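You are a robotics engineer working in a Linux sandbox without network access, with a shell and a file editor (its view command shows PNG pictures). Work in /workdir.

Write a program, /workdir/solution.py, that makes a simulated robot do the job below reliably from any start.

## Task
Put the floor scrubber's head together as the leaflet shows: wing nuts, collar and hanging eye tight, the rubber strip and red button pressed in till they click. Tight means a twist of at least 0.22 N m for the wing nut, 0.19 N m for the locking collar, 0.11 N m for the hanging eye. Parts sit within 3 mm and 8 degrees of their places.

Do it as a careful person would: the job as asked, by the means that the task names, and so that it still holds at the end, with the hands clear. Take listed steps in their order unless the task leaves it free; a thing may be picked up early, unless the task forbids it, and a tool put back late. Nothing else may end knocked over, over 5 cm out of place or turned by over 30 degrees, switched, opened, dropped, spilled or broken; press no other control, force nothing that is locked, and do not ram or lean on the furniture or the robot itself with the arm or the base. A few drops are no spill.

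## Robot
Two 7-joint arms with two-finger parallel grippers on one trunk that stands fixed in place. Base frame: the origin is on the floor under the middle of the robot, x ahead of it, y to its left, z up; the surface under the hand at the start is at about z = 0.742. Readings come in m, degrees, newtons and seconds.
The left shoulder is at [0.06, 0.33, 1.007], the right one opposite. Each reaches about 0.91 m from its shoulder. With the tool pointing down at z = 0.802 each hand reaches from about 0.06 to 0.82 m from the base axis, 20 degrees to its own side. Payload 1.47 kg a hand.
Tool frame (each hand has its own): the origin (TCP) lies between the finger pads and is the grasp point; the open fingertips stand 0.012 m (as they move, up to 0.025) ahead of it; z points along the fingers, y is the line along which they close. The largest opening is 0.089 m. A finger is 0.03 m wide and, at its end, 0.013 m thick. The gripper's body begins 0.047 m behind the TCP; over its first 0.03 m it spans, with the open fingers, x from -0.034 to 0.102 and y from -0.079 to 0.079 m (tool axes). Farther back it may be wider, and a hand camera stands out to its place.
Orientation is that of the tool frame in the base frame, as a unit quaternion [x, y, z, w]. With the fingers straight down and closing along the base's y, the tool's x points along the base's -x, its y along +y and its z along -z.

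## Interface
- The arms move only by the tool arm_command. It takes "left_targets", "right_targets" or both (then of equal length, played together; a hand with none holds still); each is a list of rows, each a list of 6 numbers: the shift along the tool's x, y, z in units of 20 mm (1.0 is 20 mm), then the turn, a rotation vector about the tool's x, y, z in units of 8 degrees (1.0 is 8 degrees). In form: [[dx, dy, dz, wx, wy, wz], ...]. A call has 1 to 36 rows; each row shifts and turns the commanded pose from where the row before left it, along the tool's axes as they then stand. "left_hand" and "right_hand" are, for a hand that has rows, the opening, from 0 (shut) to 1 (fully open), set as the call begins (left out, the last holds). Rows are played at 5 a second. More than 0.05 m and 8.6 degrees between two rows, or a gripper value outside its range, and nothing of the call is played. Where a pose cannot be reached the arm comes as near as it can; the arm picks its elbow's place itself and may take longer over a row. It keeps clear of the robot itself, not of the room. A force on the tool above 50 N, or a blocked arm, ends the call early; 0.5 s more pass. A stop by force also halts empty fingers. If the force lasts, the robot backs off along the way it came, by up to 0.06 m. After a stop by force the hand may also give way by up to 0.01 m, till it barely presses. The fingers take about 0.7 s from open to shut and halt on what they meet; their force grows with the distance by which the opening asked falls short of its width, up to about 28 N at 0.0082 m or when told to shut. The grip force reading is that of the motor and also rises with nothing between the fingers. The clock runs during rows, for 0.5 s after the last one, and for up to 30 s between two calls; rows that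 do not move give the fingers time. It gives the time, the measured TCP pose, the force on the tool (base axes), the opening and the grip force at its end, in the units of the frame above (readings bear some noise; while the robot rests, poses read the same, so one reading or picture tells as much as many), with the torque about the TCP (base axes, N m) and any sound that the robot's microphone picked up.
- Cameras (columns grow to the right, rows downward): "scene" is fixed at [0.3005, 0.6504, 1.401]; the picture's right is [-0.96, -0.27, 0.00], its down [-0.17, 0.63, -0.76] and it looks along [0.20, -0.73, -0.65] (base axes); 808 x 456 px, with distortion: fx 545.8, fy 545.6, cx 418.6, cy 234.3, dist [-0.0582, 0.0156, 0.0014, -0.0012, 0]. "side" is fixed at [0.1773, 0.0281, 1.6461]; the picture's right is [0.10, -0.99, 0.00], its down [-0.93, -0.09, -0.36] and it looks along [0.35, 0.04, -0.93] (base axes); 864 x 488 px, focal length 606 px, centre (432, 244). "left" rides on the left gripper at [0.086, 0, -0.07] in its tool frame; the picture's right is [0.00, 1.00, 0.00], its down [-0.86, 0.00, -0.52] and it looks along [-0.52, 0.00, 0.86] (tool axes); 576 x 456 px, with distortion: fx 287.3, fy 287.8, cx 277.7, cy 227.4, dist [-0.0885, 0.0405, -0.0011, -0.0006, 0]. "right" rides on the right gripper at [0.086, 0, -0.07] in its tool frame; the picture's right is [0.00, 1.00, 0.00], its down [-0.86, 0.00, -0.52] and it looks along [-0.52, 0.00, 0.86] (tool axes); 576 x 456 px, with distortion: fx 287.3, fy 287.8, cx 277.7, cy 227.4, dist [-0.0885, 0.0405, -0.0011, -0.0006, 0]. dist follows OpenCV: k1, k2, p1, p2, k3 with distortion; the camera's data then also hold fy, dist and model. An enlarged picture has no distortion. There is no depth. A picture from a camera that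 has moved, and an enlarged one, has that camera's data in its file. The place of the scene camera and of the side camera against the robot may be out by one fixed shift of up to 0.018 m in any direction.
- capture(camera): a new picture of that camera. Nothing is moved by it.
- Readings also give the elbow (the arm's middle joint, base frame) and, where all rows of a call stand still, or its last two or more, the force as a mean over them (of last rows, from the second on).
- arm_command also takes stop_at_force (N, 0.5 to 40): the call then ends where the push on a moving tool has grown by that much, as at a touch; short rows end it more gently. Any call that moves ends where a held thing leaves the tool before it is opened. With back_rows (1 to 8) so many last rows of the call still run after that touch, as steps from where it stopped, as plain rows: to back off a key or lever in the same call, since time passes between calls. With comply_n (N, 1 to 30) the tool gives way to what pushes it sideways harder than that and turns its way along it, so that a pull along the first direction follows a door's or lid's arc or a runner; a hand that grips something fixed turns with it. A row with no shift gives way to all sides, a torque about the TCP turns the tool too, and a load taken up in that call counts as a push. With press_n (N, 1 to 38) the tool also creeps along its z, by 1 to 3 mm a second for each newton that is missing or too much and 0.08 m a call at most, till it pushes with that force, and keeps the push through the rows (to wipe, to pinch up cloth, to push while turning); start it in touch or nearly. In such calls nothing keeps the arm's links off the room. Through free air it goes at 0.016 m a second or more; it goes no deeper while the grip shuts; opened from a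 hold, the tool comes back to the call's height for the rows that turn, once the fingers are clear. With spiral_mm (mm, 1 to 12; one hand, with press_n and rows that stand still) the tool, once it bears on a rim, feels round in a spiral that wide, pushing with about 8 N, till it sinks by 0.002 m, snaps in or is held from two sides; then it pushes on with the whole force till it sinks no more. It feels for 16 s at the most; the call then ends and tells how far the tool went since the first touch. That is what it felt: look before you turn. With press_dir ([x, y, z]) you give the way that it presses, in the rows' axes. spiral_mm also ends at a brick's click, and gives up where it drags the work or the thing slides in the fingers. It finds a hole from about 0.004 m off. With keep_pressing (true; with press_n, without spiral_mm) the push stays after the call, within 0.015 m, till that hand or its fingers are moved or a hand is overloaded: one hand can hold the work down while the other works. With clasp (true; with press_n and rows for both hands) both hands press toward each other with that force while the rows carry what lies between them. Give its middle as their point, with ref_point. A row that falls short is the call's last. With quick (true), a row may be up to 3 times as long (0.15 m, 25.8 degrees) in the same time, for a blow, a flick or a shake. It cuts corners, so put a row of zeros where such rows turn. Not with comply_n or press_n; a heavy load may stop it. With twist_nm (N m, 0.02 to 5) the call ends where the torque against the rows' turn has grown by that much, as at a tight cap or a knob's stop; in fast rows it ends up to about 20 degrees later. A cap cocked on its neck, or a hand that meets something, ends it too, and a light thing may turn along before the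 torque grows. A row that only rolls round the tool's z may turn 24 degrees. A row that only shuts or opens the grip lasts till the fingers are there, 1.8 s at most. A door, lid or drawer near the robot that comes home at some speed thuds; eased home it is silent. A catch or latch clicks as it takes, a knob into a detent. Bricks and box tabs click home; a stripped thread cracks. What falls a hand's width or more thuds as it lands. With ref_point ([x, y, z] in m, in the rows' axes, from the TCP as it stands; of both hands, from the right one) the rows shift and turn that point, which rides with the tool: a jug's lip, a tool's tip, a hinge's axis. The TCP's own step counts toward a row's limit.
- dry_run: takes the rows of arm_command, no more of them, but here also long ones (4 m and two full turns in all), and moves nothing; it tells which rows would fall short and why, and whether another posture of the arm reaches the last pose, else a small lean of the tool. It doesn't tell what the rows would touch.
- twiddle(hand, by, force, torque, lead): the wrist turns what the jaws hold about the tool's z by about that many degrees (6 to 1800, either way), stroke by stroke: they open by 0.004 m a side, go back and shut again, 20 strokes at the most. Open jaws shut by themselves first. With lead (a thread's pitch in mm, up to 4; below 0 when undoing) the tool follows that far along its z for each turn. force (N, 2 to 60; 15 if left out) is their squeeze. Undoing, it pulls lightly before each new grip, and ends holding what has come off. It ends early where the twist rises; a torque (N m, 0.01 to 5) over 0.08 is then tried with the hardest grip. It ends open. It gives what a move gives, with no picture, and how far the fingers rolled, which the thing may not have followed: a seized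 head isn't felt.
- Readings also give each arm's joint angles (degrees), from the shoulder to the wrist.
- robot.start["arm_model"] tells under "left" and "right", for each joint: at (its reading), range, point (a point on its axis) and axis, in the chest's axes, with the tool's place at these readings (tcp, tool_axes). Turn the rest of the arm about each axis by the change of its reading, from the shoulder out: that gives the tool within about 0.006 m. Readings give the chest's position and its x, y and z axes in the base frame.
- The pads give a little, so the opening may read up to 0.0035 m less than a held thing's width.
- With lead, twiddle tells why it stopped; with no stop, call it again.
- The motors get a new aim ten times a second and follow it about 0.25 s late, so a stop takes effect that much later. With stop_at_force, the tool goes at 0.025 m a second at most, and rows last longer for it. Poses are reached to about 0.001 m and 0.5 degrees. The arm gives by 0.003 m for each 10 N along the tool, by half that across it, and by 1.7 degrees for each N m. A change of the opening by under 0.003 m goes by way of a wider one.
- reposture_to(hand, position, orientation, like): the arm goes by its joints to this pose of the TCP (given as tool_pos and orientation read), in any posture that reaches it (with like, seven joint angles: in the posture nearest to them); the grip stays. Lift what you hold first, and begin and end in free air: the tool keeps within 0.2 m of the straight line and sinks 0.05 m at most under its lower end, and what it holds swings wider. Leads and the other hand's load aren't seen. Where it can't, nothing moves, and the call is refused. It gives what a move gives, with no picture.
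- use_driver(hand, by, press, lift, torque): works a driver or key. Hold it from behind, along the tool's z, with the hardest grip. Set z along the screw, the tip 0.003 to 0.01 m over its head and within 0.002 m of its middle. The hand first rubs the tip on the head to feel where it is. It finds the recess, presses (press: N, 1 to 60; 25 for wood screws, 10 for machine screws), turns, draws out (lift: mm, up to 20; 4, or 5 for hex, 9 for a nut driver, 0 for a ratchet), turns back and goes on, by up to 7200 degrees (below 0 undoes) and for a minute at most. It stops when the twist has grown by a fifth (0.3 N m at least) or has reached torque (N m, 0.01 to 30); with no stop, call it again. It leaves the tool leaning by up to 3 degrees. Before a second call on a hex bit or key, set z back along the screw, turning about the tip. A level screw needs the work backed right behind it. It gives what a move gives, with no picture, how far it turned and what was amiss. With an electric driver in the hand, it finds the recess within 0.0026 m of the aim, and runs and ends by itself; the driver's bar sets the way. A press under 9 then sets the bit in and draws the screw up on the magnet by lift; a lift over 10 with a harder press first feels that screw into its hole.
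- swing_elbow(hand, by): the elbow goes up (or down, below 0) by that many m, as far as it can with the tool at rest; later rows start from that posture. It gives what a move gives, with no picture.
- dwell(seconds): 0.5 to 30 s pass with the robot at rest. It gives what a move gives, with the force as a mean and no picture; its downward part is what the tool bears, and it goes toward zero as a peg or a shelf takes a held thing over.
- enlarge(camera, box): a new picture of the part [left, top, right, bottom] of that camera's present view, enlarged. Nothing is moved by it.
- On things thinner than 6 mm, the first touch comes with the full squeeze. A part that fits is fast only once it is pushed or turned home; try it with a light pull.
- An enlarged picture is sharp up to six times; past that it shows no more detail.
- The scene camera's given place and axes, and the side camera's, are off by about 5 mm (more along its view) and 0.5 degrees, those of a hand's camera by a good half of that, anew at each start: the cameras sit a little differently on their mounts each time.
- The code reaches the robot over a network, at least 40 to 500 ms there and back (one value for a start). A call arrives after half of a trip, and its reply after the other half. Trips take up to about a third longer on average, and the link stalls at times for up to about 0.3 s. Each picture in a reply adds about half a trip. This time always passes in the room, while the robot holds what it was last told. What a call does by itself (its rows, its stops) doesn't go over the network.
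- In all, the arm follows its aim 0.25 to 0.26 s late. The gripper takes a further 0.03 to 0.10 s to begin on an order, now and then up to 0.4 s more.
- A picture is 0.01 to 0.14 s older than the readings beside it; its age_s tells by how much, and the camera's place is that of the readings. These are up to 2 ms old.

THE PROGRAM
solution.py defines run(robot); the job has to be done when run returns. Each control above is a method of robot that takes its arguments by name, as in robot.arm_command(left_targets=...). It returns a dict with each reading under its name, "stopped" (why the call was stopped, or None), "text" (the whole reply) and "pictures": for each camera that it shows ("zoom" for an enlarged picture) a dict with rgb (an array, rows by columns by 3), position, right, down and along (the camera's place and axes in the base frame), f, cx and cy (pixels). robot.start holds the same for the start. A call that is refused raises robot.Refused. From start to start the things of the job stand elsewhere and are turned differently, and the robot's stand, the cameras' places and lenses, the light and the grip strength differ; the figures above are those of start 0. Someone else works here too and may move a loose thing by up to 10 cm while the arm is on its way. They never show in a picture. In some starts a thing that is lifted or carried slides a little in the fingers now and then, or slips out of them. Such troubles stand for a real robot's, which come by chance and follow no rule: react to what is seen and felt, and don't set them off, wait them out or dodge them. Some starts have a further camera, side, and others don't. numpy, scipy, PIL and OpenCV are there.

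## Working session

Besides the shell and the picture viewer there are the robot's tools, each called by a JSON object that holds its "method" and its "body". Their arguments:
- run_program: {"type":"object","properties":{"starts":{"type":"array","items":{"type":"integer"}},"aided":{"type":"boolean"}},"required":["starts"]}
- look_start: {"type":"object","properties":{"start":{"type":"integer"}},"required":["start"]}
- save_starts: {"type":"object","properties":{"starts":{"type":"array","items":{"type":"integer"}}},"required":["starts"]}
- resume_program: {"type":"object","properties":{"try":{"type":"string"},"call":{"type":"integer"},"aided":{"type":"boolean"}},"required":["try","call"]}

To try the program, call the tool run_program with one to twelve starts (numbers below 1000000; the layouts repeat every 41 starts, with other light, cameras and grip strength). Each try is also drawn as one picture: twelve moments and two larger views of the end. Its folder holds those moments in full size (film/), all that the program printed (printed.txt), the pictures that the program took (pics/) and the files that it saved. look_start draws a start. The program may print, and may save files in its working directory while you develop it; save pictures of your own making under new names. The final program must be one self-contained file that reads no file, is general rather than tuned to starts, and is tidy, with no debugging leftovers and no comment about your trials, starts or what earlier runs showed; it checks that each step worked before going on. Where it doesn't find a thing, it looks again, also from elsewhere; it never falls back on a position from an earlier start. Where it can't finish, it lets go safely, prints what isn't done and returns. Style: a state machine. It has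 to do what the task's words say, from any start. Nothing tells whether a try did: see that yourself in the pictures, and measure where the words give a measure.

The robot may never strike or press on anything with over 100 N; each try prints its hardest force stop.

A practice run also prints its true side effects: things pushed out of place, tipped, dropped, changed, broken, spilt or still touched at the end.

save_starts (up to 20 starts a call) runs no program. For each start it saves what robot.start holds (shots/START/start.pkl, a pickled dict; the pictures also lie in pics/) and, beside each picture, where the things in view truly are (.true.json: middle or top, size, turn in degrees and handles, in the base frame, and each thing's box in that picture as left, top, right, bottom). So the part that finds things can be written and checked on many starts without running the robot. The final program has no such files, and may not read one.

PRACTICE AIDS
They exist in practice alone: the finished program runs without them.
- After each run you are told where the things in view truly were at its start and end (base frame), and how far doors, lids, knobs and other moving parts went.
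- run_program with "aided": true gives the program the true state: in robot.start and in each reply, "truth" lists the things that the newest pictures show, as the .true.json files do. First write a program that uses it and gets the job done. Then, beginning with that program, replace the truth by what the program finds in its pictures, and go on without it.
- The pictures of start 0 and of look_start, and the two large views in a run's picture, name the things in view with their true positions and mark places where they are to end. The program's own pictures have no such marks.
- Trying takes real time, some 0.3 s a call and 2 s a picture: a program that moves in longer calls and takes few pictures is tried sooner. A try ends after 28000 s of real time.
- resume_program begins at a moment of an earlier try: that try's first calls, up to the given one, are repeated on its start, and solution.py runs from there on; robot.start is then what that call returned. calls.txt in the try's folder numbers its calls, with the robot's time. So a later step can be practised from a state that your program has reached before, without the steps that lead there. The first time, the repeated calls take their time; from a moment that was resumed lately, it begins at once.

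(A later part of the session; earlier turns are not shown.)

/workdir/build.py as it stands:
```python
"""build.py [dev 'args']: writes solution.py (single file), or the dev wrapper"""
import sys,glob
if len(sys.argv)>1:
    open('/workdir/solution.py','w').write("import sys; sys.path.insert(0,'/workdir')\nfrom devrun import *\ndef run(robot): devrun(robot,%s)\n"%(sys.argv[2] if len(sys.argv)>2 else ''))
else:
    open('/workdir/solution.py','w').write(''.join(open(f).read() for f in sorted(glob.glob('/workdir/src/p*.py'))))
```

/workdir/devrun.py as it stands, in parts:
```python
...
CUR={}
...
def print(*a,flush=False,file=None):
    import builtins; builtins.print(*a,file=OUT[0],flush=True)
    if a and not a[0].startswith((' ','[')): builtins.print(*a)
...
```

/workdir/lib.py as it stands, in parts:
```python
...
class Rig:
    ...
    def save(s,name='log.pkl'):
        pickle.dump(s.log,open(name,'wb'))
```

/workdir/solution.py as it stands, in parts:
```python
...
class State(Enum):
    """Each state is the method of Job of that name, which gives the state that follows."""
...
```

```bash
cd /workdir && sed -n 150,215p src/p60_plan.py && sed -n 225,392p src/p70_job.py
```

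```text
    spots = [world.board((x, y, 0)) for x in (-0.075, -0.055, -0.035, 0.0) for y in np.arange(-0.2, 0.21, 0.02)]
    freedom = [min(room.gaps([spot + 5 * MM * Z]).min() - part.shape.radius, 0.03) - 0.03 * abs(spot[1]) - 0.1 * spot[0]
               for spot in spots]
    chosen = []
    for k in np.argsort(freedom)[::-1]:
        if len(chosen) < 3 and all(np.linalg.norm(spots[k] - spot) > 0.05 for spot in chosen):
            chosen.append(spots[k])
    poses = [resting(part.shape, R, BOARD_LEVEL).shifted(spot * [1, 1, 0]) for spot in chosen for R in attitudes]
    return [pose for pose in poses if room.gaps(pose(part.shape.dots)).min() > 4 * MM]


def stopovers(world, part):
    """Poses in which the part could be set down, the most upright first."""
    now = angle(part.lying.axis, Z)
    yaws = (0, 180, -30, -150, 30, 150) if part.inverted else (-90, -45, -135)
    tilts = [tilt for tilt, _ in part.kind.ways if -105 < tilt - now < 25 and (tilt or now < 45 or not part.stem)]
    return [pose for tilt in tilts for pose in free_poses(
        world, part, [turn(Z, yaw) @ turn(X, tilt) for yaw in yaws[:1 if part.kind.round and tilt % 180 == 0 else 6]])]


def put_back(world, part, way, origin):
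    """Where to set the held part down: where it lay, else on a free patch, as it lay or else as it hangs."""
    held = way.arm.load.pose
    attitudes = (5 + 20 * (part.shape is STRIP), origin.R), (30, DOWNWARD @ held.R)
    poses = [(0, origin)] + [(cost, pose) for cost, R in attitudes
                             for pose in free_poses(world, part, [turn(Z, yaw) @ R for yaw in range(0, 360, 30)])]
    choices = [(cost, pose, [lifted(pose @ held.inv, 2 * MM)]) for cost, pose in poses]
    return easiest(way.arm, Room(world.boxes(without=part)), way.grasp, choices)[1] or origin


def detours(world, part):
    """Ways of taking the part to a stopover: to those from which it can reach its seat first, then to any other."""
    room, lying, onward, others = Room(world.boxes(without=part)), part.lying, {}, []
    if part.inverted:
        from_above = grasps_from_above(part, Pose(R=DOWNWARD), part.pinches, [0]), part.alike
    else:
        from_above = grasps_from_above(part, lying, part.pinches, part.alike), [0]
    choices = [([grasp for grasp in choice
                 if any(easiest_start(arm, room, lying, grasp, turns)[1] for arm in world.arms)], turns)
               for choice, turns in ((part.grasps, part.alike), from_above)]

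    def ways_to(pose):
        tilt, middle = angle(pose.axis, Z), pose(part.shape.centre) * [1, 1, 0]
        tips = (0, TIP) if part.inverted and abs(tilt - 90) < 5 else (0,)
        ends = [resting(part.shape, pose.R @ turn(X, tip), BOARD_LEVEL).shifted(middle).spun(yaw)
                for tip in tips for yaw in part.alike]
        goals = [Goal(State.SET_DOWN, end, [end.shifted(4 * MM * (tilt > 45) * Z)]) for end in ends]
        ways = [carry for choice, turns in choices
                for carry in itertools.islice(carries(world, lying, part, choice, turns, goals, {}), 2)]
        return sorted(ways, key=lambda carry: carry.cost)

    for pose in stopovers(world, part) if any(choice for choice, _ in choices) else ():
        if part.inverted or next(ways_on(world, part, pose, onward), None):
            yield from ways_to(pose)
        else:
            others.append(pose)
    for pose in others:
        yield from ways_to(pose)


def nudges(world, part):
    """Ways of sliding a loose part inward to more room with shut fingers: (cost, arm, start, shift), easiest first."""
    boxes, hand = world.boxes(without=part), hand_dots(0.0)
    room, things, itself = Room(boxes), Room(boxes[len(GROUND):]), Room(moved(part.shape.boxes, part.lying, NUDGE_GAP))
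    middle, dots = part.lying(part.shape.centre), part.lying(part.shape.corners)
    foot, options = dots[:, 2].min(), []
    def sort(self):
        dropped = self.part.kind if self.origin else None
        sort_out(self.world, sum(self.scans.values(), []), self.doubted, dropped)
        return State.CHOOSE

    def choose(self):
        """Goes on with the first part of the leaflet that is not done."""
        part = next((part for part in self.world.parts if not part.done), None)
        if part is None:
            return State.FINISH
        if part is not self.part:
            self.part, self.origin, self.barred = part, None, []
            self.setbacks = self.stopovers = self.slides = 0
        return State.CHECK if part.seated else State.LOOK

    # ---- taking a part to its seat

    def look(self):
        """Measures the loose part closely, from two sides."""
        part = self.part
        if not part.lying:
            raise Setback('it was not seen', lost=True)
        self.views = []
        for _ in range(2):
            arm = self.visit(part.lying(part.shape.skin), part, self.views)
            self.views += arm.look_over(part.shape, part.lying, 0.03)
        quality, pose = find_part(part.kind, part.lying, self.views, self.world.solids(part))
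        if quality < {STRIP: 0.18, PLATE: 0.28}.get(part.shape, 0.35) - 0.008 * self.setbacks:
            suspected = doubts(self.doubted, part.kind, pose) and colouring(part.kind, pose, self.views) > 0.2
            if suspected and self.may_move():
                part.lying = pose
                return State.NUDGE
            raise self.doubt('it is not where it was seen')
        part.lying = pose
        return State.PLAN

    def doubt(self, reason):
        """The setback for a part that is not where it was thought to lie; that place counts for less from now on."""
        self.doubted.append((self.part.kind, self.part.lying(self.part.shape.centre)))
        return Setback(reason, lost=True)

    def may_move(self):
        """Whether one more move of the part to a better place is within bounds; if so, it is counted."""
        allowed = self.stopovers < 4 + self.setbacks
        self.stopovers += allowed
        return allowed

    def followable(self, ways):
        """The first of the ways that the arm can really follow; after setbacks the very first are passed over."""
        passed = None
        for count, way in enumerate(itertools.islice(ways, 20)):
            start = picking_frame(way.arm, self.part.lying, way.grasp, way.start)
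            ends = passing_frames(self.world, way.goal, way.grasp)
            self.park(self.other(way.arm))
            if way.arm.can_follow(lifted(start, HOVER), start, lifted(ends[0], HOVER), *ends):
                passed = way
                if count >= self.setbacks - 1:
                    break
        return passed

    def plan(self):
        """Chooses hand and grasp: on to the seat if that can be, else to a stopover; else the part needs more room."""
        world, part = self.world, self.part
        direct = self.stopovers >= 3 or not part.sunken
        self.way = self.followable(ways_on(world, part, part.lying, {})) if direct else None
        cost = self.way.cost if self.way else np.inf
        self.roomier = elbow_room(world, part) if self.slides < 3 else None
        if direct and cost > 12 and self.roomier and not self.slides:
            eased = next(ways_on(self.roomier, part, part.lying, {}), None)
            if eased and eased.cost < cost - 4:
                return State.MAKE_ROOM
        self.way = self.way or self.followable(detours(world, part))
        hemmed_in = Room(moved(BLOCK.boxes, world.block)).gaps(part.lying(part.shape.corners)).min() < 0.05
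        if not self.way and hemmed_in and self.roomier:
            return State.MAKE_ROOM
        if (not self.way or self.way.goal.state is State.SET_DOWN) and not self.may_move():
            raise Setback('it cannot be brought into a better position', lost=True)
        return State.PICK if self.way else State.NUDGE

    def nudge(self):
        """Slides the part a little way with shut fingers, since it cannot be taken or made out as it lies."""
        ways = nudges(self.world, self.part)
        if not ways:
            raise Setback('no hand can get at it as it lies', lost=True)
        _, arm, start, shift = min(ways, key=lambda way: sum(angle(way[-1], barred) < 50 for barred in self.barred))
        self.travel(arm, lifted(start, HOVER), 0.0)
        if arm.feel(start, 3, 4 * MM) or arm.feel(start.shifted(shift), 5):
            self.barred.append(shift)
        pushed = max((arm.pose.p - start.p) @ unit(shift) - NUDGE_GAP, 0)
        self.part.lying = self.part.lying.shifted(pushed * unit(shift))
        back = arm.pose.shifted(3 * MM * (Z - unit(shift)))
        arm.move(back, lifted(back, HOVER), step=0.008)
        return State.LOOK

    def make_room(self):
        """Slides the block a little away from the part."""
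        self.slides += 1
        shift = self.roomier.block.p - self.world.block.p
        options = [(*way, arm) for arm in self.arms for way in holds(self.world, arm)[:1]]
        if options:
            _, hold, opening, arm = min(options, key=lambda option: option[0])
            self.steady(arm, hold, opening)
            arm.feel(arm.pose.shifted(shift), 10, 3 * MM)
            self.world.block = levelled(arm.pose @ hold.inv, BLOCK_LEVEL)
            self.let_go(arm)
            self.sight_end(arm, hold)
        return State.LOOK

    def pick(self):
        """Takes a last look from just above the part, comes down on it feeling its way, grips and lifts."""
        part, (_, arm, grasp, start, goal) = self.part, self.way
        self.travel(arm, lifted(picking_frame(arm, part.lying, grasp, start), HOVER), grasp.opening)
        views, others = arm.look_over(part.shape, part.lying, 0.02), self.world.solids(part)
        part.lying = fit(part.shape, part.lying, views + self.views, (0.7, 0.7, 0.5, 0, 0, 2), FINE, others)
        shown = np.any([view.sees(part.lying(part.shape.skin), others) for view in views], axis=0).mean()
        if shown > 0.4 and part.shape is not STRIP and merit(part.kind, part.lying, views, others) < 0.13:
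            raise self.doubt('it has been moved')
        tool = picking_frame(arm, part.lying, grasp, start)
        spare = tool(hand_dots(round(grasp.width, 3)))[:, 2].min() - part.lying(part.shape.corners)[:, 2].min()
        flat = angle(part.lying.axis, Z) > 45 and spare < 2 * MM
        if not arm.feel(lifted(tool, 5 * MM), 3, 4 * MM):
            arm.feel(lifted(tool, -spare - 1 * MM) if flat else tool, 2.5)
        if arm.pose.gap(tool)[0] > 3.5 * MM:
            arm.unreached.append(tool)
            raise Setback('the fingers met something on the way down', lost=True)
        if abs(arm.grip(0) - grasp.width) > min(3.5 * MM, 0.6 * grasp.width):
            raise self.doubt('the fingers did not close on it as expected')
        self.take_up(part.lying)
        self.origin, part.lying = arm.pose @ arm.load.pose, None
        arm.go(lifted(tool, HOVER), step=0.007, rest=2)
        self.sight_load(arm)
        return goal.state

    def take_up(self, pose):
        """Notes that the hand holds the part, which had that pose before the fingers squared it up."""
        _, arm, grasp, start, _ = self.way
        held = arm.pose.inv @ pose.spun(start[0])
        point = held(grasp.point)
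        held = held.turned(swing(held.R @ grasp.tool.R[:, 1], Y), point).shifted(-point[1] * Y)
        arm.load, arm.clicked = Load(self.part.shape, held, arm.width), False

    def hand_over(self):
        """Holds the part out by its stem; the other hand takes it by its head, and only then does the first let go."""
        part, giver, taker = self.part, self.way.arm, self.other(self.way.arm)
        self.travel(giver, self.way.goal.pose @ giver.load.pose.inv)
        self.sight_load(giver)
        pose = giver.pose @ giver.load.pose
        for way in itertools.islice(takings(self.world, part, giver, giver.pose, giver.load.pose, {}), 12):
            tool = picking_frame(taker, pose, way.grasp, way.start)
            if taker.can_follow(backed(tool, HOVER), tool):
                break
        else:
            raise Setback('the other hand cannot get at it')
        self.cross(taker, backed(tool, HOVER), way.grasp.opening)
        blocked = taker.feel(tool, 3, 3 * MM) or taker.pose.gap(tool)[0] > 3 * MM
        if blocked or abs(taker.grip(0) - way.grasp.width) > 2.5 * MM:
            taker.grip(way.grasp.opening)
            taker.move(backed(tool, HOVER), step=0.007)
            raise Setback('the other hand did not get hold of it')
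        self.way, giver.load = way, None
        self.take_up(pose)
        giver.grip(giver.width + 12 * MM)
        giver.move(backed(giver.pose, 2 * HOVER), step=0.012)
        self.sight_load(taker)
        return State.CARRY

    def put_down(self, arm, pose):
        """Sets the held part down at a pose on the bench; one that is to sink onto its side is barely pressed."""
```

```bash
cd /workdir && cat devrun.py | head -150; ls runs/047_start35
```

```text
"""development wrapper: logs states, fits and forces"""
import sys,os,time,traceback
import dev
from dev import *
LOG=[]; NS=vars(dev)
def pack(v): return dict(raw=cv2.imencode('.jpg',v.rgb,[1,93])[1],f=v.f,centre=v.centre,tool=(v.tool.p,v.tool.R),mount=(v.mount.p,v.mount.R),wood=v.wood[1:],blind=[(p.p,p.R) for _,p in v.blind])
SH={id(NS[n]):n for n in('BLOCK','PLATE','NUT','COLLET','COLLAR','EYE','BUTTON','STRIP','BOARD','GAUGE')}
CUR={}
def note(tag,shape,pose,views,others,guess=None,**k):
    LOG.append(dict(tag=tag,t=CUR['job'].arms[0].readings['t'],shape=SH[id(shape)],pose=(pose.p,pose.R),guess=guess and (guess.p,guess.R),views=[pack(v) for v in views if v.size[0]<700],others=[(SH[id(s)],p.p,p.R) for s,p in others],**k))
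    return len(LOG)-1
def rel(a,b):
    d=a.inv@b; return f"d{d.p*1000} r{Rotation.from_matrix(d.R).as_rotvec(degrees=True)}"
def terr(name,pose,shape):
    T=[t for t in CUR['job'].arms[0].readings.get('truth',[]) if t['name']==name.replace('red','colour')]
    if not T: return ''
    t=min(T,key=lambda t:np.linalg.norm(pose(shape.centre)-t['centre'])); return f"err{(pose(shape.centre)-t['centre'])*1000} tt{t['tilt']}"
def hook(name,after):
    f=NS[name]
    if hasattr(f,'hooked'): return
    def g(*a,**k):
        r=f(*a,**k); after(r,*a,**k); return r
    g.hooked=1; NS[name]=g
OUT=[sys.stdout]
def print(*a,flush=False,file=None):
    import builtins; builtins.print(*a,file=OUT[0],flush=True)
    if a and not a[0].startswith((' ','[')): builtins.print(*a)
NS['print']=print
def P(*a): print('     ',*a,flush=True)
hook('find_part',lambda r,kind,guess,views,others:P('part #%d'%note('part',kind.shape,r[1],views,others,guess),'q%.2f'%r[0],pstr(r[1]),terr(kind.name,r[1],kind.shape)))
hook('find_level',lambda r,kind,guess,views,reach,deg,others=(),spot=0:P(SH[id(kind.shape)],'#%d'%note('level',kind.shape,r[1],views,others,guess),'q%.2f'%r[0],'moved',(guess.inv@r[1]).p[:2]*1000,'%.2f'%heading((guess.inv@r[1]).R[:,0])))
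hook('best_fit',lambda r,kind,starts,views,*a:len(views)==4 and views[0].size[0]>700 and kind is BLOCK_KIND and P('survey block q%.2f'%r[0],pstr(r[1])))
hook('find_in_hand',lambda r,kind,pose,pinched,views,others:P('hand #%d'%note('hand',kind.shape,r[1],views,others,pose,pinched=(pinched.p,pinched.R)),'q%.2f'%r[0],rel(pinched,r[1]@pose.inv@pinched),terr(kind.name,r[1],kind.shape)))
hook('find_seated',lambda r,world,part,views:P('seated #%d'%note('seated',part.shape,world.block@r[1],views,world.solids(part)),'q%.2f'%r[0],pstr(part.seat.inv@r[1]),terr(part.name,world.block@r[1],part.shape)))
hook('calibrate',lambda r,shape,start,guesses,views:P('mount',rel(NOM,r[1]),[round(agreement(shape,r[0],[v]),2) for v in views],note('cal',shape,r[0],views,[])))
hook('sort_out',lambda r,world,*a:[P(p.name,pstr(p.lying),terr(p.name,p.lying,p.shape)) if p.lying else P(p.name,'NOT FOUND') for p in world.parts if not p.seated])
_feel,_twist,_grip,_call,_follow=Arm.feel,Arm.twist,Arm.grip,Arm.call,Arm.can_follow
def feel(s,goal,force,step=MM):
    r=_feel(s,goal,force,step); j=CUR['job']
    P('feel',force,'TOUCH' if r else 'free','off',(s.pose.p-goal.p)*1000,'F',s.read('ft_force'),('held '+pstr(j.held_pose(s))) if s.load and j.way.goal.state is State.CARRY else ''); return r
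def twist(s,n):
    r=_twist(s,n)
    if n>1: P('twist %.3f spin %.0f w %.1f'%(r,s.spin(s.pose),s.width*1000),'F',s.read('ft_force'))
    return r
def call(s,control,**k):
    j0=s.read('joint angles'); t0=time.time(); r=_call(s,control,**k); CUR['calls']+=1; CUR['sim']=CUR.get('sim',0)+time.time()-t0
    if control in('reposture_to','swing_elbow'): P(control,s.side,j0[:3],s.read('joint angles')[:3])
    x=[l for l in r['text'].split('\n') if 'heard' in l or 'reach' in l]
    if x or (r.get('stopped') and 'as much as' not in r['stopped']): P('!!',s.side,control,(r.get('stopped') or '')[:150],[l[:200] for l in x])
    return r
def follow(s,*g):
    r=_follow(s,*g); CUR['calls']+=1
    if not r:
        fr=s.route(*g); rows=[row for a,b in zip((s.aim,*fr),fr) for row in rows_between(a,b,1.0,90)]
        P('dry run failed',s.side,len(rows),s.robot.dry_run(**{f'{s.side}_targets':rows})['text'][:400].replace('\n',' '))
    return r
def grip(s,o):
    r=_grip(s,o)
    if o==0 and CUR['state']!='screw': P('grip w %.1f'%(r*1000),'ff',s.read('finger_force'))
    elif o==0: CUR['ws'].append(round(r*1000,1))
    return r
Arm.feel,Arm.twist,Arm.call,Arm.can_follow,Arm.grip=feel,twist,call,follow,grip
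def wrap_state(name):
    f=getattr(Job,name)
    def g(self):
        CUR['state']=name; CUR['ws']=[]
        print(f"[{self.arms[0].readings['t']:.0f}s real {time.time()-CUR['t0']:.0f} sim {CUR.get('sim',0):.0f} c{CUR['calls']}] {name.upper()} {self.part.name}",flush=True)
        if name=='pick':
            w=self.way; g_=w.grasp; T=picking_frame(w.arm,self.part.lying,g_,w.start)
            P(w.arm.side,'cost %.1f'%w.cost,'w%.1f'%(g_.width*1000),'point in tool',g_.tool.inv(g_.point)*1000,'lean %.0f'%(angle(g_.tool.axis,-Z)*np.sign(g_.tool.R[2,0])),'picklean %.0f spin %.0f'%(angle(T.axis,-Z),w.arm.spin(T)),w.start,w.goal.state.name,w.goal.side)
        try: return f(self)
        except Setback:
            for a in self.arms: P(a.side,'j',a.read('joint angles'),'p',a.pose.p*1000,'aimgap %.1f'%(a.pose.gap(a.aim)[0]*1000),'F',a.read('ft_force'))
            raise
        finally:
            if CUR['ws']: P('widths',CUR['ws'])
    setattr(Job,name,g)
for s in State: wrap_state(s.value)
def devrun(robot,only=None,setup=None):
    OUT[0]=open('dev.txt','w'); LOG.clear(); j=Job(robot); CUR.update(job=j,t0=time.time(),calls=0)
    P({k:v for k,v in os.environ.items() if 'THREAD' in k},cv2.getNumThreads())
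    if only is not None:
        for i,p in enumerate(j.world.parts): p.done=i not in only
    if setup: setup(j)
    try: j.run()
    except Exception: print(traceback.format_exc())
    import resource; P('peak MB',resource.getrusage(0).ru_maxrss//1024,'cpu %.0f'%time.process_time())
    pickle.dump(LOG,open('log.pkl','wb'))
def skew(j):
    f=j.insert_strip; n=[0]
    def g():
        arm=j.way.arm; b=j.world.first_block.p
        e=0 if n[0] else 10.5 if b[0]>.64 else -9 if b[1]>.1 else 0
        n[0]+=1; P('injected',e); arm.load=arm.load._replace(pose=arm.load.pose@Pose(e*MM*X)); return f()
    j.insert_strip=g
def brief(j): NS['MOST_SETBACKS']=1
def brief(j):
    f=j.plan
    def g():
        if time.time()-CUR['t0']>560: return State.FINISH
        return f()
    j.plan=g; NS['MOST_SETBACKS']=3
calls.txt
dev.txt
film
film.png
log.pkl
pics
printed.txt
solution.py
```

```bash
cd /workdir && cat >> devrun.py <<'E'
def brief(j):
    f=j.plan
    def g():
        if time.time()-CUR['t0']>900: return State.FINISH
        return f()
    j.plan=g
E
python build.py dev 'only=[6],setup=brief' && cat solution.py
```

```text
import sys; sys.path.insert(0,'/workdir')
from devrun import *
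def run(robot): devrun(robot,only=[6],setup=brief)
```

{"method": "run_program", "body": {"starts": [76,79,117,161], "aided": true}}

```text
start 76: the program ran to its end; ended at 317 s after 118 calls; force stops 0; side effects: none; picture: runs/049_start76/film.png
truly, at the start (base frame, m): scrubber block middle [0.652, 0.108, 0.78], turned -87.0 degrees; socket plate middle [0.575, 0.229, 0.766], turned -89.0 degrees; collet middle [0.584, -0.056, 0.755], turned -7.0 degrees; wing nut middle [0.625, 0.323, 0.754], turned 89.0 degrees; wing nut middle [0.574, 0.117, 0.754], turned 10.0 degrees; locking collar middle [0.55, 0.053, 0.755], turned -127.0 degrees; rubber strip middle [0.71, 0.19, 0.76], turned -90.0 degrees; colour button middle [0.678, -0.155, 0.749], turned 168.0 degrees; hanging eye middle [0.631, -0.054, 0.763], turned 173.0 degrees; rail post middle [0.465, -0.188, 0.827], turned -90.0 degrees; rail post middle [0.465, -0.248, 0.827], turned -90.0 degrees; short peg middle [0.375, -0.188, 0.782], turned -90.0 degrees; short peg middle [0.31, -0.188, 0.782], turned -90.0 degrees; short peg middle [0.375, -0.245, 0.782], turned -90.0 degrees; short peg middle [0.31, -0.245, 0.782], turned -90.0 degrees; new washer middle [0.575, 0.43, 0.757], turned -90.0 degrees
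truly, at the end (base frame, m): scrubber block middle [0.653, 0.108, 0.78], turned -87.0 degrees; socket plate middle [0.575, 0.229, 0.766], turned -89.0 degrees; collet middle [0.584, -0.056, 0.755], turned -7.0 degrees; wing nut middle [0.625, 0.323, 0.754], turned 89.0 degrees; wing nut middle [0.574, 0.117, 0.754], turned 10.0 degrees; locking collar middle [0.55, 0.053, 0.755], turned -127.0 degrees; rubber strip middle [0.71, 0.19, 0.76], turned -90.0 degrees; colour button middle [0.651, -0.01, 0.797], turned -4.0 degrees; hanging eye middle [0.631, -0.054, 0.763], turned 173.0 degrees; cross handle middle [0.612, 0.565, 0.888], turned -90.0 degrees; chrome shroud middle [0.612, 0.565, 0.855], turned -90.0 degrees; brass headgear middle [0.612, 0.565, 0.863], turned -90.0 degrees; tap stand middle [0.61, 0.565, 0.793], turned -90.0 degrees; plate drainer leaflet middle [0.739, -0.45, 0.873], turned -90.0 degrees; cloth rail middle [0.53, -0.45, 0.759], turned -90.0 degrees; new washer middle [0.575, 0.43, 0.757], turned -90.0 degrees
The scrubber head is put together.

start 79: the program ran to its end; ended at 555 s after 191 calls; force stops 0; side effects: none; picture: runs/049_start79/film.png
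truly, at the start (base frame, m): scrubber block middle [0.591, 0.131, 0.78], turned -89.0 degrees; socket plate middle [0.498, 0.286, 0.766], turned -91.0 degrees; collet middle [0.555, 0.411, 0.755], turned 29.0 degrees; wing nut middle [0.643, 0.459, 0.754], turned 48.0 degrees; wing nut middle [0.512, 0.171, 0.754], turned -89.0 degrees; locking collar middle [0.474, 0.09, 0.755], turned -7.0 degrees; rubber strip middle [0.66, 0.24, 0.76], turned -90.0 degrees; colour button middle [0.605, -0.104, 0.749], turned -78.0 degrees; hanging eye middle [0.527, 0.081, 0.763], turned 145.0 degrees; rail post middle [0.415, -0.138, 0.827], turned -90.0 degrees; rail post middle [0.415, -0.198, 0.827], turned -90.0 degrees; cross handle middle [0.562, 0.615, 0.888], turned -90.0 degrees; short peg middle [0.325, -0.138, 0.782], turned -90.0 degrees; chrome shroud middle [0.562, 0.615, 0.855], turned -90.0 degrees; short peg middle [0.26, -0.138, 0.782], turned -90.0 degrees; short peg middle [0.325, -0.195, 0.782], turned -90.0 degrees
truly, at the end (base frame, m): scrubber block middle [0.592, 0.131, 0.78], turned -90.0 degrees; socket plate middle [0.498, 0.286, 0.766], turned -91.0 degrees; collet middle [0.555, 0.411, 0.755], turned 29.0 degrees; wing nut middle [0.643, 0.459, 0.754], turned 48.0 degrees; wing nut middle [0.512, 0.171, 0.754], turned -89.0 degrees; locking collar middle [0.474, 0.09, 0.755], turned -7.0 degrees; rubber strip middle [0.66, 0.24, 0.76], turned -90.0 degrees; colour button middle [0.516, 0.117, 0.753], turned -161.0 degrees; hanging eye middle [0.527, 0.081, 0.763], turned 145.0 degrees; cross handle middle [0.562, 0.615, 0.888], turned -90.0 degrees; chrome shroud middle [0.562, 0.615, 0.855], turned -90.0 degrees; plate drainer leaflet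 middle [0.689, -0.4, 0.873], turned -90.0 degrees; tap stand middle [0.56, 0.615, 0.793], turned -90.0 degrees; new washer middle [0.525, 0.48, 0.757], turned -90.0 degrees; cloth rail middle [0.48, -0.4, 0.759], turned -90.0 degrees; spare tap leaflet middle [0.785, 0.615, 0.873], turned -90.0 degrees
red button, set_down: the left hand fell short
red button, set_down: the part slipped out of the fingers
Not done: red button

start 117: the program ran to its end; ended at 291 s after 118 calls; force stops 0; side effects: none; picture: runs/049_start117/film.png
truly, at the start (base frame, m): scrubber block middle [0.652, 0.108, 0.78], turned -87.0 degrees; socket plate middle [0.575, 0.229, 0.766], turned -89.0 degrees; collet middle [0.584, -0.056, 0.755], turned -7.0 degrees; wing nut middle [0.625, 0.323, 0.754], turned 89.0 degrees; wing nut middle [0.574, 0.117, 0.754], turned 10.0 degrees; locking collar middle [0.55, 0.053, 0.755], turned -127.0 degrees; rubber strip middle [0.71, 0.19, 0.76], turned -90.0 degrees; colour button middle [0.678, -0.155, 0.749], turned 168.0 degrees; hanging eye middle [0.631, -0.054, 0.763], turned 173.0 degrees; rail post middle [0.465, -0.188, 0.827], turned -90.0 degrees; rail post middle [0.465, -0.248, 0.827], turned -90.0 degrees; short peg middle [0.375, -0.188, 0.782], turned -90.0 degrees; short peg middle [0.375, -0.245, 0.782], turned -90.0 degrees; short peg middle [0.31, -0.188, 0.782], turned -90.0 degrees; short peg middle [0.31, -0.245, 0.782], turned -90.0 degrees; new washer middle [0.575, 0.43, 0.757], turned -90.0 degrees
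truly, at the end (base frame, m): scrubber block middle [0.652, 0.108, 0.78], turned -87.0 degrees; socket plate middle [0.575, 0.229, 0.766], turned -89.0 degrees; collet middle [0.584, -0.056, 0.755], turned -7.0 degrees; wing nut middle [0.625, 0.323, 0.754], turned 89.0 degrees; wing nut middle [0.574, 0.117, 0.754], turned 10.0 degrees; locking collar middle [0.55, 0.053, 0.755], turned -127.0 degrees; rubber strip middle [0.71, 0.19, 0.76], turned -90.0 degrees; colour button middle [0.65, -0.01, 0.797], turned -11.0 degrees; hanging eye middle [0.631, -0.054, 0.763], turned 173.0 degrees; cross handle middle [0.612, 0.565, 0.888], turned -90.0 degrees; chrome shroud middle [0.612, 0.565, 0.855], turned -90.0 degrees; tap stand middle [0.61, 0.565, 0.793], turned -90.0 degrees; plate drainer leaflet middle [0.739, -0.45, 0.873], turned -90.0 degrees; cloth rail middle [0.53, -0.45, 0.759], turned -90.0 degrees; new washer middle [0.575, 0.43, 0.757], turned -90.0 degrees; drainer frame middle [0.375, -0.45, 0.76], turned -90.0 degrees
The scrubber head is put together.

start 161: the program ran to its end; ended at 392 s after 162 calls; force stops 0; side effects: none; picture: runs/049_start161/film.png
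truly, at the start (base frame, m): scrubber block middle [0.591, 0.131, 0.78], turned -89.0 degrees; socket plate middle [0.498, 0.286, 0.766], turned -91.0 degrees; collet middle [0.555, 0.411, 0.755], turned 29.0 degrees; wing nut middle [0.643, 0.459, 0.754], turned 48.0 degrees; wing nut middle [0.512, 0.171, 0.754], turned -89.0 degrees; locking collar middle [0.474, 0.09, 0.755], turned -7.0 degrees; rubber strip middle [0.66, 0.24, 0.76], turned -90.0 degrees; colour button middle [0.605, -0.104, 0.749], turned -78.0 degrees; hanging eye middle [0.527, 0.081, 0.763], turned 145.0 degrees; rail post middle [0.415, -0.138, 0.827], turned -90.0 degrees; rail post middle [0.415, -0.198, 0.827], turned -90.0 degrees; short peg middle [0.325, -0.138, 0.782], turned -90.0 degrees; short peg middle [0.325, -0.195, 0.782], turned -90.0 degrees; cross handle middle [0.562, 0.615, 0.888], turned -90.0 degrees; short peg middle [0.26, -0.138, 0.782], turned -90.0 degrees; chrome shroud middle [0.562, 0.615, 0.855], turned -90.0 degrees
truly, at the end (base frame, m): scrubber block middle [0.59, 0.132, 0.78], turned -90.0 degrees; socket plate middle [0.498, 0.286, 0.766], turned -91.0 degrees; collet middle [0.555, 0.411, 0.755], turned 29.0 degrees; wing nut middle [0.643, 0.459, 0.754], turned 48.0 degrees; wing nut middle [0.512, 0.171, 0.754], turned -89.0 degrees; locking collar middle [0.474, 0.09, 0.755], turned -7.0 degrees; rubber strip middle [0.66, 0.24, 0.76], turned -90.0 degrees; colour button middle [0.584, 0.014, 0.797], turned -77.0 degrees; hanging eye middle [0.527, 0.081, 0.763], turned 145.0 degrees; cross handle middle [0.562, 0.615, 0.888], turned -90.0 degrees; chrome shroud middle [0.562, 0.615, 0.855], turned -90.0 degrees; plate drainer leaflet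 middle [0.689, -0.4, 0.873], turned -90.0 degrees; tap stand middle [0.56, 0.615, 0.793], turned -90.0 degrees; new washer middle [0.525, 0.48, 0.757], turned -90.0 degrees; cloth rail middle [0.48, -0.4, 0.759], turned -90.0 degrees; spare tap leaflet middle [0.785, 0.615, 0.873], turned -90.0 degrees
red button, set_down: the part slipped out of the fingers
The scrubber head is put together.
```

```bash
cd /workdir && cp sol_048.py solution.py && cut -c1-190 runs/049_start79/dev.txt | grep -v "reposture\|swing_elbow\|sort\|NOT FOUND" | sed -n 1,260p | tail -170
```

```text
      {'OPENBLAS_NUM_THREADS': '1', 'OMP_NUM_THREADS': '1'} 2
[8s real 5 sim 5 c2] SURVEY socket plate
[36s real 91 sim 48 c29] CALIBRATE socket plate
      GAUGE #0 q0.34 moved [ 0.43 -5.22] -0.95
      GAUGE #1 q0.23 moved [ 1.82 -1.1 ] -1.07
      GAUGE #2 q0.38 moved [-1.78  1.66] -1.05
      mount d[ 0.94  2.   -2.81] r[ 0.06 -0.16  0.25] [0.59, 0.55, 0.44, 0.36, 0.72, 0.61] 3
      GAUGE #4 q0.34 moved [3.69 1.33] 0.50
      GAUGE #5 q0.34 moved [-1.86  2.06] 0.47
      GAUGE #6 q0.54 moved [-1.88 -1.34] 0.61
      mount d[ 1.73  0.59 -2.93] r[-0.09 -0.09 -0.07] [0.7, 0.6, 0.55, 0.56, 0.7, 0.63] 7
      BOARD #8 q0.33 moved [-1.84 -0.05] 0.37
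[106s real 205 sim 102 c49] SORT socket plate
      STRIP #9 q0.43 moved [ 0.29 -1.71] -0.25
      socket plate [499.34 285.24 743.98] yaw 87.5 tilt 0.0 err[ 1.34 -0.76 -0.02] tt0
      wing nut [642.02 458.49 744.99] yaw 48.9 tilt 0.0 err[-0.98 -0.51  0.74] tt0
      wing nut [512.4  170.91 745.43] yaw 91.4 tilt 0.0 err[ 0.4  -0.09  1.18] tt0
      collet [554.69 409.39 746.44] yaw -0.5 tilt 0.0 err[-0.31 -1.61  1.79] tt0
      locking collar [474.73  90.34 745.51] yaw -3.2 tilt 0.0 err[0.73 0.34 1.51] tt0
      hanging eye [528.38  80.98 745.15] yaw 143.5 tilt 0.0 err[ 1.38 -0.02  0.22] tt0
      red button [ 606.83 -104.33  758.47] yaw -3.1 tilt 180.0 err[ 1.83 -0.33  0.47] tt180
      rubber strip [660.82 241.13 744.  ] yaw 90.1 tilt 0.0 err[0.82 1.13 0.  ] tt0
[106s real 346 sim 102 c49] CHOOSE socket plate
[106s real 346 sim 102 c49] LOOK red button
      part #10 q0.70 [ 605.3  -104.07  758.11] yaw -0.2 tilt 180.0 err[ 0.3  -0.07  0.11] tt180
[150s real 371 sim 126 c55] PLAN red button
[171s real 400 sim 133 c57] PICK red button
      left cost 17.6 w10.0 point in tool [-5.    0.   22.35] lean 164 picklean 16 spin -111 (150, 0) SET_DOWN 0
      feel 3 free off [-0.67  0.12 -0.14] F [ 0.  -1.2  0.7] 
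      feel 2.5 free off [-0.87  0.62  0.36] F [0.3 0.  0.9] 
      grip w 9.8 ff 28.7
      hand #11 q0.44 d[-0.25  0.44 -0.03] r[ 1.24  5.06 -0.82] err[-0.67 -0.22 -0.84] tt178
[186s real 414 sim 146 c65] SET_DOWN red button
      feel 3 free off [ 0.09  0.07 -0.48] F [-0.1 -0.3 -0.5] 
      feel 2 TOUCH off [ 0.49 -0.12  2.52] F [-0.4  0.9 -0.6] 
[200s real 426 sim 157 c71] LOOK red button
      part #12 q0.62 [515.16 126.88 752.49] yaw 20.9 tilt 90.0 err[-0.63  0.47 -0.51] tt90
[214s real 439 sim 168 c77] PLAN red button
[214s real 508 sim 168 c78] PICK red button
      left cost 24.0 w18.0 point in tool [-12.5   0.   22.5] lean -90 picklean 0 spin 45 (0, 0) SET_DOWN 0
      feel 3 free off [ 0.03  0.78 -0.76] F [-0.4 -0.8 -0.1] 
      feel 2.5 free off [ 0.83 -0.12 -0.16] F [-0.5  0.2  0.3] 
      grip w 17.7 ff 27.6
      hand #13 q0.50 d[-0.36  0.12 -0.34] r[ 0.23  0.1  -0.18] err[-0.55 -0.64 -0.39] tt90
[259s real 520 sim 179 c87] SET_DOWN red button
      left j [-10.6  46.9  13.9  73.5   4.8  85.7 -87.5] p [607.8 286.1 823. ] aimgap 19.1 F [-4.7  3.1 29.5]
      right j [-11.1  11.3 -11.   90.9   2.2  77.9  -1.6] p [ 559.7 -520.3 1042.2] aimgap 1.1 F [ 0.6 -0.1  0.1]
red button, set_down: the left hand fell short
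[266s real 526 sim 184 c89] RECOVER red button
      feel 3 free off [0.2  0.39 0.27] F [ 0.2 -0.1 -0.1] 
      feel 2 TOUCH off [ 0.49 -0.2   7.47] F [ 0.8 -0.5 -1. ] 
[282s real 538 sim 197 c97] CHOOSE red button
[282s real 538 sim 197 c97] LOOK red button
      part #14 q0.62 [524.2  129.76 753.04] yaw 22.5 tilt 90.0 err[-0.36  0.45  0.04] tt90
[288s real 547 sim 202 c101] PLAN red button
[288s real 628 sim 202 c102] PICK red button
      left cost 16.6 w18.0 point in tool [ 5.   0.  22.5] lean 90 picklean 0 spin -134 (0, 0) SET_DOWN 0
      feel 3 free off [0.23 0.27 0.34] F [-0.1 -0.3 -0.2] 
      feel 2.5 free off [0.33 0.27 0.14] F [-0.6 -0.4 -0.1] 
      grip w 17.7 ff 28.0
      hand #15 q0.63 d[ 0.07  0.36 -0.02] r[ 0.53 -0.42  0.17] err[ 0.19 -0.03 -0.32] tt90
[330s real 639 sim 212 c109] SET_DOWN red button
      !! left arm_command stopped in row 11 (left hand): the held thing left the tool; the commanded pose is now the measured one []
      left j [  3.7  20.5  16.9 110.7  -5.4  54.4 -87.4] p [544.9 156.4 850.3] aimgap 0.0 F [0.  0.7 0.5]
      right j [-11.1  11.3 -11.   90.9   2.2  77.9  -1.6] p [ 560.4 -520.  1041.5] aimgap 0.3 F [-0.4  0.8 -0.7]
red button, set_down: the part slipped out of the fingers
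[333s real 642 sim 215 c110] RECOVER red button
[336s real 644 sim 216 c112] SURVEY red button
      survey block q0.53 [592.48 131.65 796.31] yaw -89.3 tilt 0.1
[364s real 689 sim 247 c137] SORT red button
      STRIP #16 q0.44 moved [-0.14 -1.55] -0.59
      socket plate [498.66 285.84 743.73] yaw 89.0 tilt 1.4 err[ 0.84  0.35 -0.28] tt0
      wing nut [642.28 458.69 746.76] yaw 48.6 tilt 0.0 err[-0.72 -0.31  2.51] tt0
      wing nut [512.8  171.71 745.16] yaw 90.8 tilt 0.0 err[0.8  0.71 0.91] tt0
      collet [555.05 410.29 746.71] yaw 0.5 tilt 0.0 err[ 0.05 -0.71  2.06] tt0
      locking collar [473.37  90.39 744.  ] yaw -4.7 tilt 0.0 err[-0.63  0.39 -0.  ] tt0
      hanging eye [528.65  81.85 745.28] yaw 145.2 tilt 0.0 err[1.65 0.85 0.35] tt0
      red button [551.9  141.26 761.36] yaw 4.4 tilt 180.0 err[-0.1   0.26 -0.64] tt180
      rubber strip [660.66 240.7  744.  ] yaw 89.8 tilt 0.0 err[0.66 0.7  0.  ] tt0
[364s real 759 sim 247 c137] CHOOSE red button
[364s real 759 sim 247 c137] LOOK red button
      part #17 q0.70 [551.87 141.24 762.37] yaw 6.2 tilt 180.0 err[-0.13  0.24  0.37] tt180
[411s real 784 sim 269 c143] PLAN red button
[432s real 807 sim 271 c146] PICK red button
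      right cost 10.1 w17.8 point in tool [ 9.   0.  22.5] lean 0 picklean 0 spin -38 (0, 0) SET_DOWN 0
      feel 3 free off [-0.51 -0.45 -0.74] F [-1.2 -0.8 -0.4] 
      feel 2.5 free off [-0.41  0.55 -0.04] F [ 0.4  0.1 -0.5] 
      grip w 17.6 ff 27.8
      hand #18 q0.48 d[-3.53 -0.41  3.47] r[ 3.08 -0.8   0.06] err[-3.19 -0.76 -2.94] tt180
[446s real 818 sim 280 c154] SET_DOWN red button
      feel 3 free off [ 0.26 -0.17  0.18] F [ 0.5  0.2 -0.6] 
      feel 2 TOUCH off [0.27 0.05 3.16] F [ 0.4 -0.6  0.8] 
[461s real 829 sim 291 c160] LOOK red button
      part #19 q0.70 [522.3  112.26 762.61] yaw -1.0 tilt 180.0 err[0.3  0.26 0.61] tt180
[469s real 838 sim 296 c164] PLAN red button
[499s real 870 sim 308 c168] PICK red button
      left cost 21.4 w10.0 point in tool [-5.    0.   22.35] lean 164 picklean 16 spin 143 (60, 0) SET_DOWN 0
      feel 3 free off [ 0.43 -0.57  0.46] F [-0.8  0.5  0.1] 
      feel 2.5 free off [-0.27  0.33 -0.14] F [ 0.2 -0.2  0.4] 
      grip w 9.8 ff 27.5
      hand #20 q0.40 d[ 0.2  -0.08  0.29] r[ 3.66  3.81 -1.15] err[-0.14  0.65  0.62] tt178
[512s real 881 sim 316 c175] SET_DOWN red button
      feel 3 free off [ 0.07 -0.9  -0.23] F [-0.4  0.4  0. ] 
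      feel 2 TOUCH off [ 0.11 -0.33  2.77] F [ 0.2  0.2 -0.2] 
[527s real 893 sim 327 c180] LOOK red button
      part #21 q0.64 [513.27 125.15 752.33] yaw 19.4 tilt 90.0 err[ 0.27 -0.33 -0.67] tt90
[542s real 903 sim 336 c186] FINISH red button
Not done: red button
      peak MB 291 cpu 413
```

```bash
cd /workdir && for s in 76 117 161; do echo == $s; grep -A9 "PICK\|SET_DOWN" runs/049_start$s/dev.txt | grep "PICK\|SET_DOWN\|cost\|feel\|part #\|slipped\|hand #" | cut -c1-170; done
```

```text
== 76
[165s real 399 sim 128 c56] PICK red button
      right cost 19.9 w10.0 point in tool [-12.5    0.    22.35] lean 164 picklean 16 spin 71 (270, 0) SET_DOWN 0
      feel 3 free off [ 0.31 -0.53 -0.35] F [ 0.   0.1 -1.1] 
      feel 2.5 free off [ 0.31 -0.43  0.15] F [ 0.5 -0.4  0.1] 
      hand #11 q0.47 d[-1.89  0.56  1.72] r[ 2.82  4.18 -0.9 ] err[-0.08 -2.38 -1.43] tt178
[192s real 411 sim 137 c63] SET_DOWN red button
      feel 3 free off [ 0.57 -0.63  0.01] F [-0.3 -0.3 -0.7] 
      feel 2 free off [ 0.67 -0.48 -0.09] F [1.3 0.  0.7] 
      part #12 q0.73 [577.74  39.43 748.23] yaw 22.0 tilt 60.7 err[-0.46  0.1   0.65] tt61
[228s real 443 sim 164 c75] PICK red button
      left cost 29.0 w17.8 point in tool [-9.   0.  22.5] lean 57 picklean 28 spin -21 (120, 0) CARRY 0
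      feel 3 free off [ 0.16  0.55 -0.03] F [-0.5  0.3 -1.2] 
      feel 2.5 TOUCH off [-0.71 -0.1   2.89] F [ 0.7 -0.5 -0.3] 
      hand #13 q0.70 d[ 0.2  -0.06  0.19] r[-0.25 -0.92 -0.39] err[-0.29 -0.55  0.9 ] tt60
      hand #15 q0.68 d[-0.03 -0.03  0.02] r[ 0.   -0.24 -0.01] err[0.21 0.35 0.37] tt1
== 117
[157s real 366 sim 109 c56] PICK red button
      right cost 21.8 w10.0 point in tool [-12.5    0.    22.35] lean 164 picklean 16 spin 73 (270, 0) SET_DOWN 0
      feel 3 free off [0.16 0.21 0.16] F [-0.1 -0.2  0.7] 
      feel 2.5 free off [0.06 0.61 0.16] F [-0.6 -1.1  0.5] 
      hand #11 q0.44 d[ 0.49  0.51 -0.98] r[-0.88  4.51  0.64] err[0.92 1.42 0.32] tt179
[184s real 381 sim 120 c64] SET_DOWN red button
      feel 3 free off [-0.49  0.26 -0.52] F [-0.6  0.  -0.3] 
      feel 2 TOUCH off [-0.69  0.56  3.38] F [0.6 0.4 1.2] 
      part #12 q0.64 [578.62  41.45 748.16] yaw 28.0 tilt 63.4 err[0.51 0.41 0.19] tt61
[216s real 409 sim 143 c75] PICK red button
      left cost 30.5 w17.8 point in tool [-9.   0.  22.5] lean 57 picklean 25 spin -16 (120, 0) CARRY 0
      feel 3 free off [1.04 0.16 0.02] F [ 1.   0.8 -0.1] 
      feel 2.5 TOUCH off [-0.74 -0.36  2.34] F [0.  0.1 0.8] 
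      hand #13 q0.64 d[ 0.14 -0.15  0.12] r[-0.64  0.86 -1.01] err[0.34 0.15 0.77] tt61
      hand #15 q0.60 d[ 0.04 -0.08  0.23] r[2.48 5.22 3.43] err[ 0.67 -0.5   0.81] tt2
== 161
[170s real 398 sim 136 c57] PICK red button
      left cost 15.0 w10.0 point in tool [-5.    0.   22.35] lean 164 picklean 16 spin 114 (285, 0) SET_DOWN 0
      feel 3 free off [0.14 0.5  0.19] F [ 0.3 -0.5 -0.6] 
      feel 2.5 free off [ 0.34 -1.    0.19] F [ 0.4  1.  -0.1] 
      hand #11 q0.49 d[-0.66  0.27  0.8 ] r[ 0.26  3.98 -0.15] err[-0.52 -0.32  0.13] tt178
[187s real 412 sim 148 c66] SET_DOWN red button
red button, set_down: the part slipped out of the fingers
[272s real 617 sim 211 c103] PICK red button
      right cost 34.7 w17.8 point in tool [-5.   0.  22.5] lean -42 picklean 48 spin -80 (270, 0) SET_DOWN 0
      feel 3 free off [-0.33  0.59 -0.12] F [ 0.2 -0.2  0.4] 
      feel 2.5 free off [0.17 0.69 0.69] F [-0.7 -0.4 -0.2] 
      hand #14 q0.56 d[-0.58 -0.01  0.35] r[-0.35 -0.71  0.45] err[-0.35  0.41 -0.7 ] tt90
[301s real 632 sim 223 c111] SET_DOWN red button
      feel 3 free off [-1.04 -0.17 -0.32] F [-0.2 -0.9  0.9] 
      feel 2 TOUCH off [-1.77  0.01  6.38] F [ 0.  -0.6  0.8] 
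      part #15 q0.74 [516.77 116.58 744.36] yaw 1.2 tilt 0.0 err[-0.23  0.58  0.36] tt0
[337s real 661 sim 248 c123] PICK red button
      left cost 5.1 w17.8 point in tool [ 5.   0.  22.5] lean 0 picklean 0 spin -19 (135, 0) CARRY 0
      feel 3 free off [ 0.76  0.58 -0.43] F [ 0.6  0.4 -0.9] 
      feel 2.5 free off [0.16 0.98 0.07] F [-0.1 -0.8  1.1] 
      hand #16 q0.56 d[ 0.14 -0.19  0.02] r[-0.94 -0.86 -0.01] err[-0.09  0.43  0.41] tt1
      hand #18 q0.55 d[0.56 0.07 0.49] r[ 0.2   0.72 -0.  ] err[ 0.05 -0.3   0.92] tt2
```

```bash
cd /workdir && cmp solution.py runs/048_start40/solution.py && echo identical && grep -n "print(" solution.py && grep -n -i "start [0-9]\|trial\|debug\|run [0-9]\|todo\|earlier run" solution.py; python - <<'E'
from PIL import Image, ImageDraw
import glob
S=[40,4231,884,3541,7302,3472,1925,5087,1226,1005]
W,H=480,271
sheet=Image.new('RGB',(W*3,H*4))
for i,s in enumerate(S):
    f=sorted(glob.glob(f'runs/048_start{s}/film/*'))
    print(s,f[-1],len(f))
    im=Image.open([x for x in f if x.endswith(('png','jpg'))][-1]).convert('RGB').resize((W,H)); ImageDraw.Draw(im).text((4,4),str(s),fill='yellow')
    sheet.paste(im,(W*(i%3),H*(i//3)))
sheet.save('v/ends48.png')
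E
```

```text
identical
1798:                print(f'{self.part.name}, {state.value}: {setback}')
2361:        print('Not done: ' + ', '.join(missing) if missing else 'The scrubber head is put together.')
1637:    others, trial = Room(world.boxes(block=False)[len(GROUND):]), copy.copy(world)
1639:        trial.block = world.block.shifted(-np.sign(across) * distance * world.block.R[:, 1])
1640:        if trial.block.gap(world.first_block)[0] < 0.04 \
1641:                and others.gaps(trial.block(BLOCK.dots[BLOCK.dots[:, 2] < 0])).min() > 4 * MM:
1642:            return trial
40 runs/048_start40/film/11_1305s.png 12
4231 runs/048_start4231/film/11_1316s.png 12
884 runs/048_start884/film/11_1386s.png 12
3541 runs/048_start3541/film/11_1246s.png 12
7302 runs/048_start7302/film/11_1266s.png 12
3472 runs/048_start3472/film/11_1436s.png 12
1925 runs/048_start1925/film/11_1273s.png 12
5087 runs/048_start5087/film/11_1275s.png 12
1226 runs/048_start1226/film/11_1365s.png 12
1005 runs/048_start1005/film/11_1755s.png 12
```

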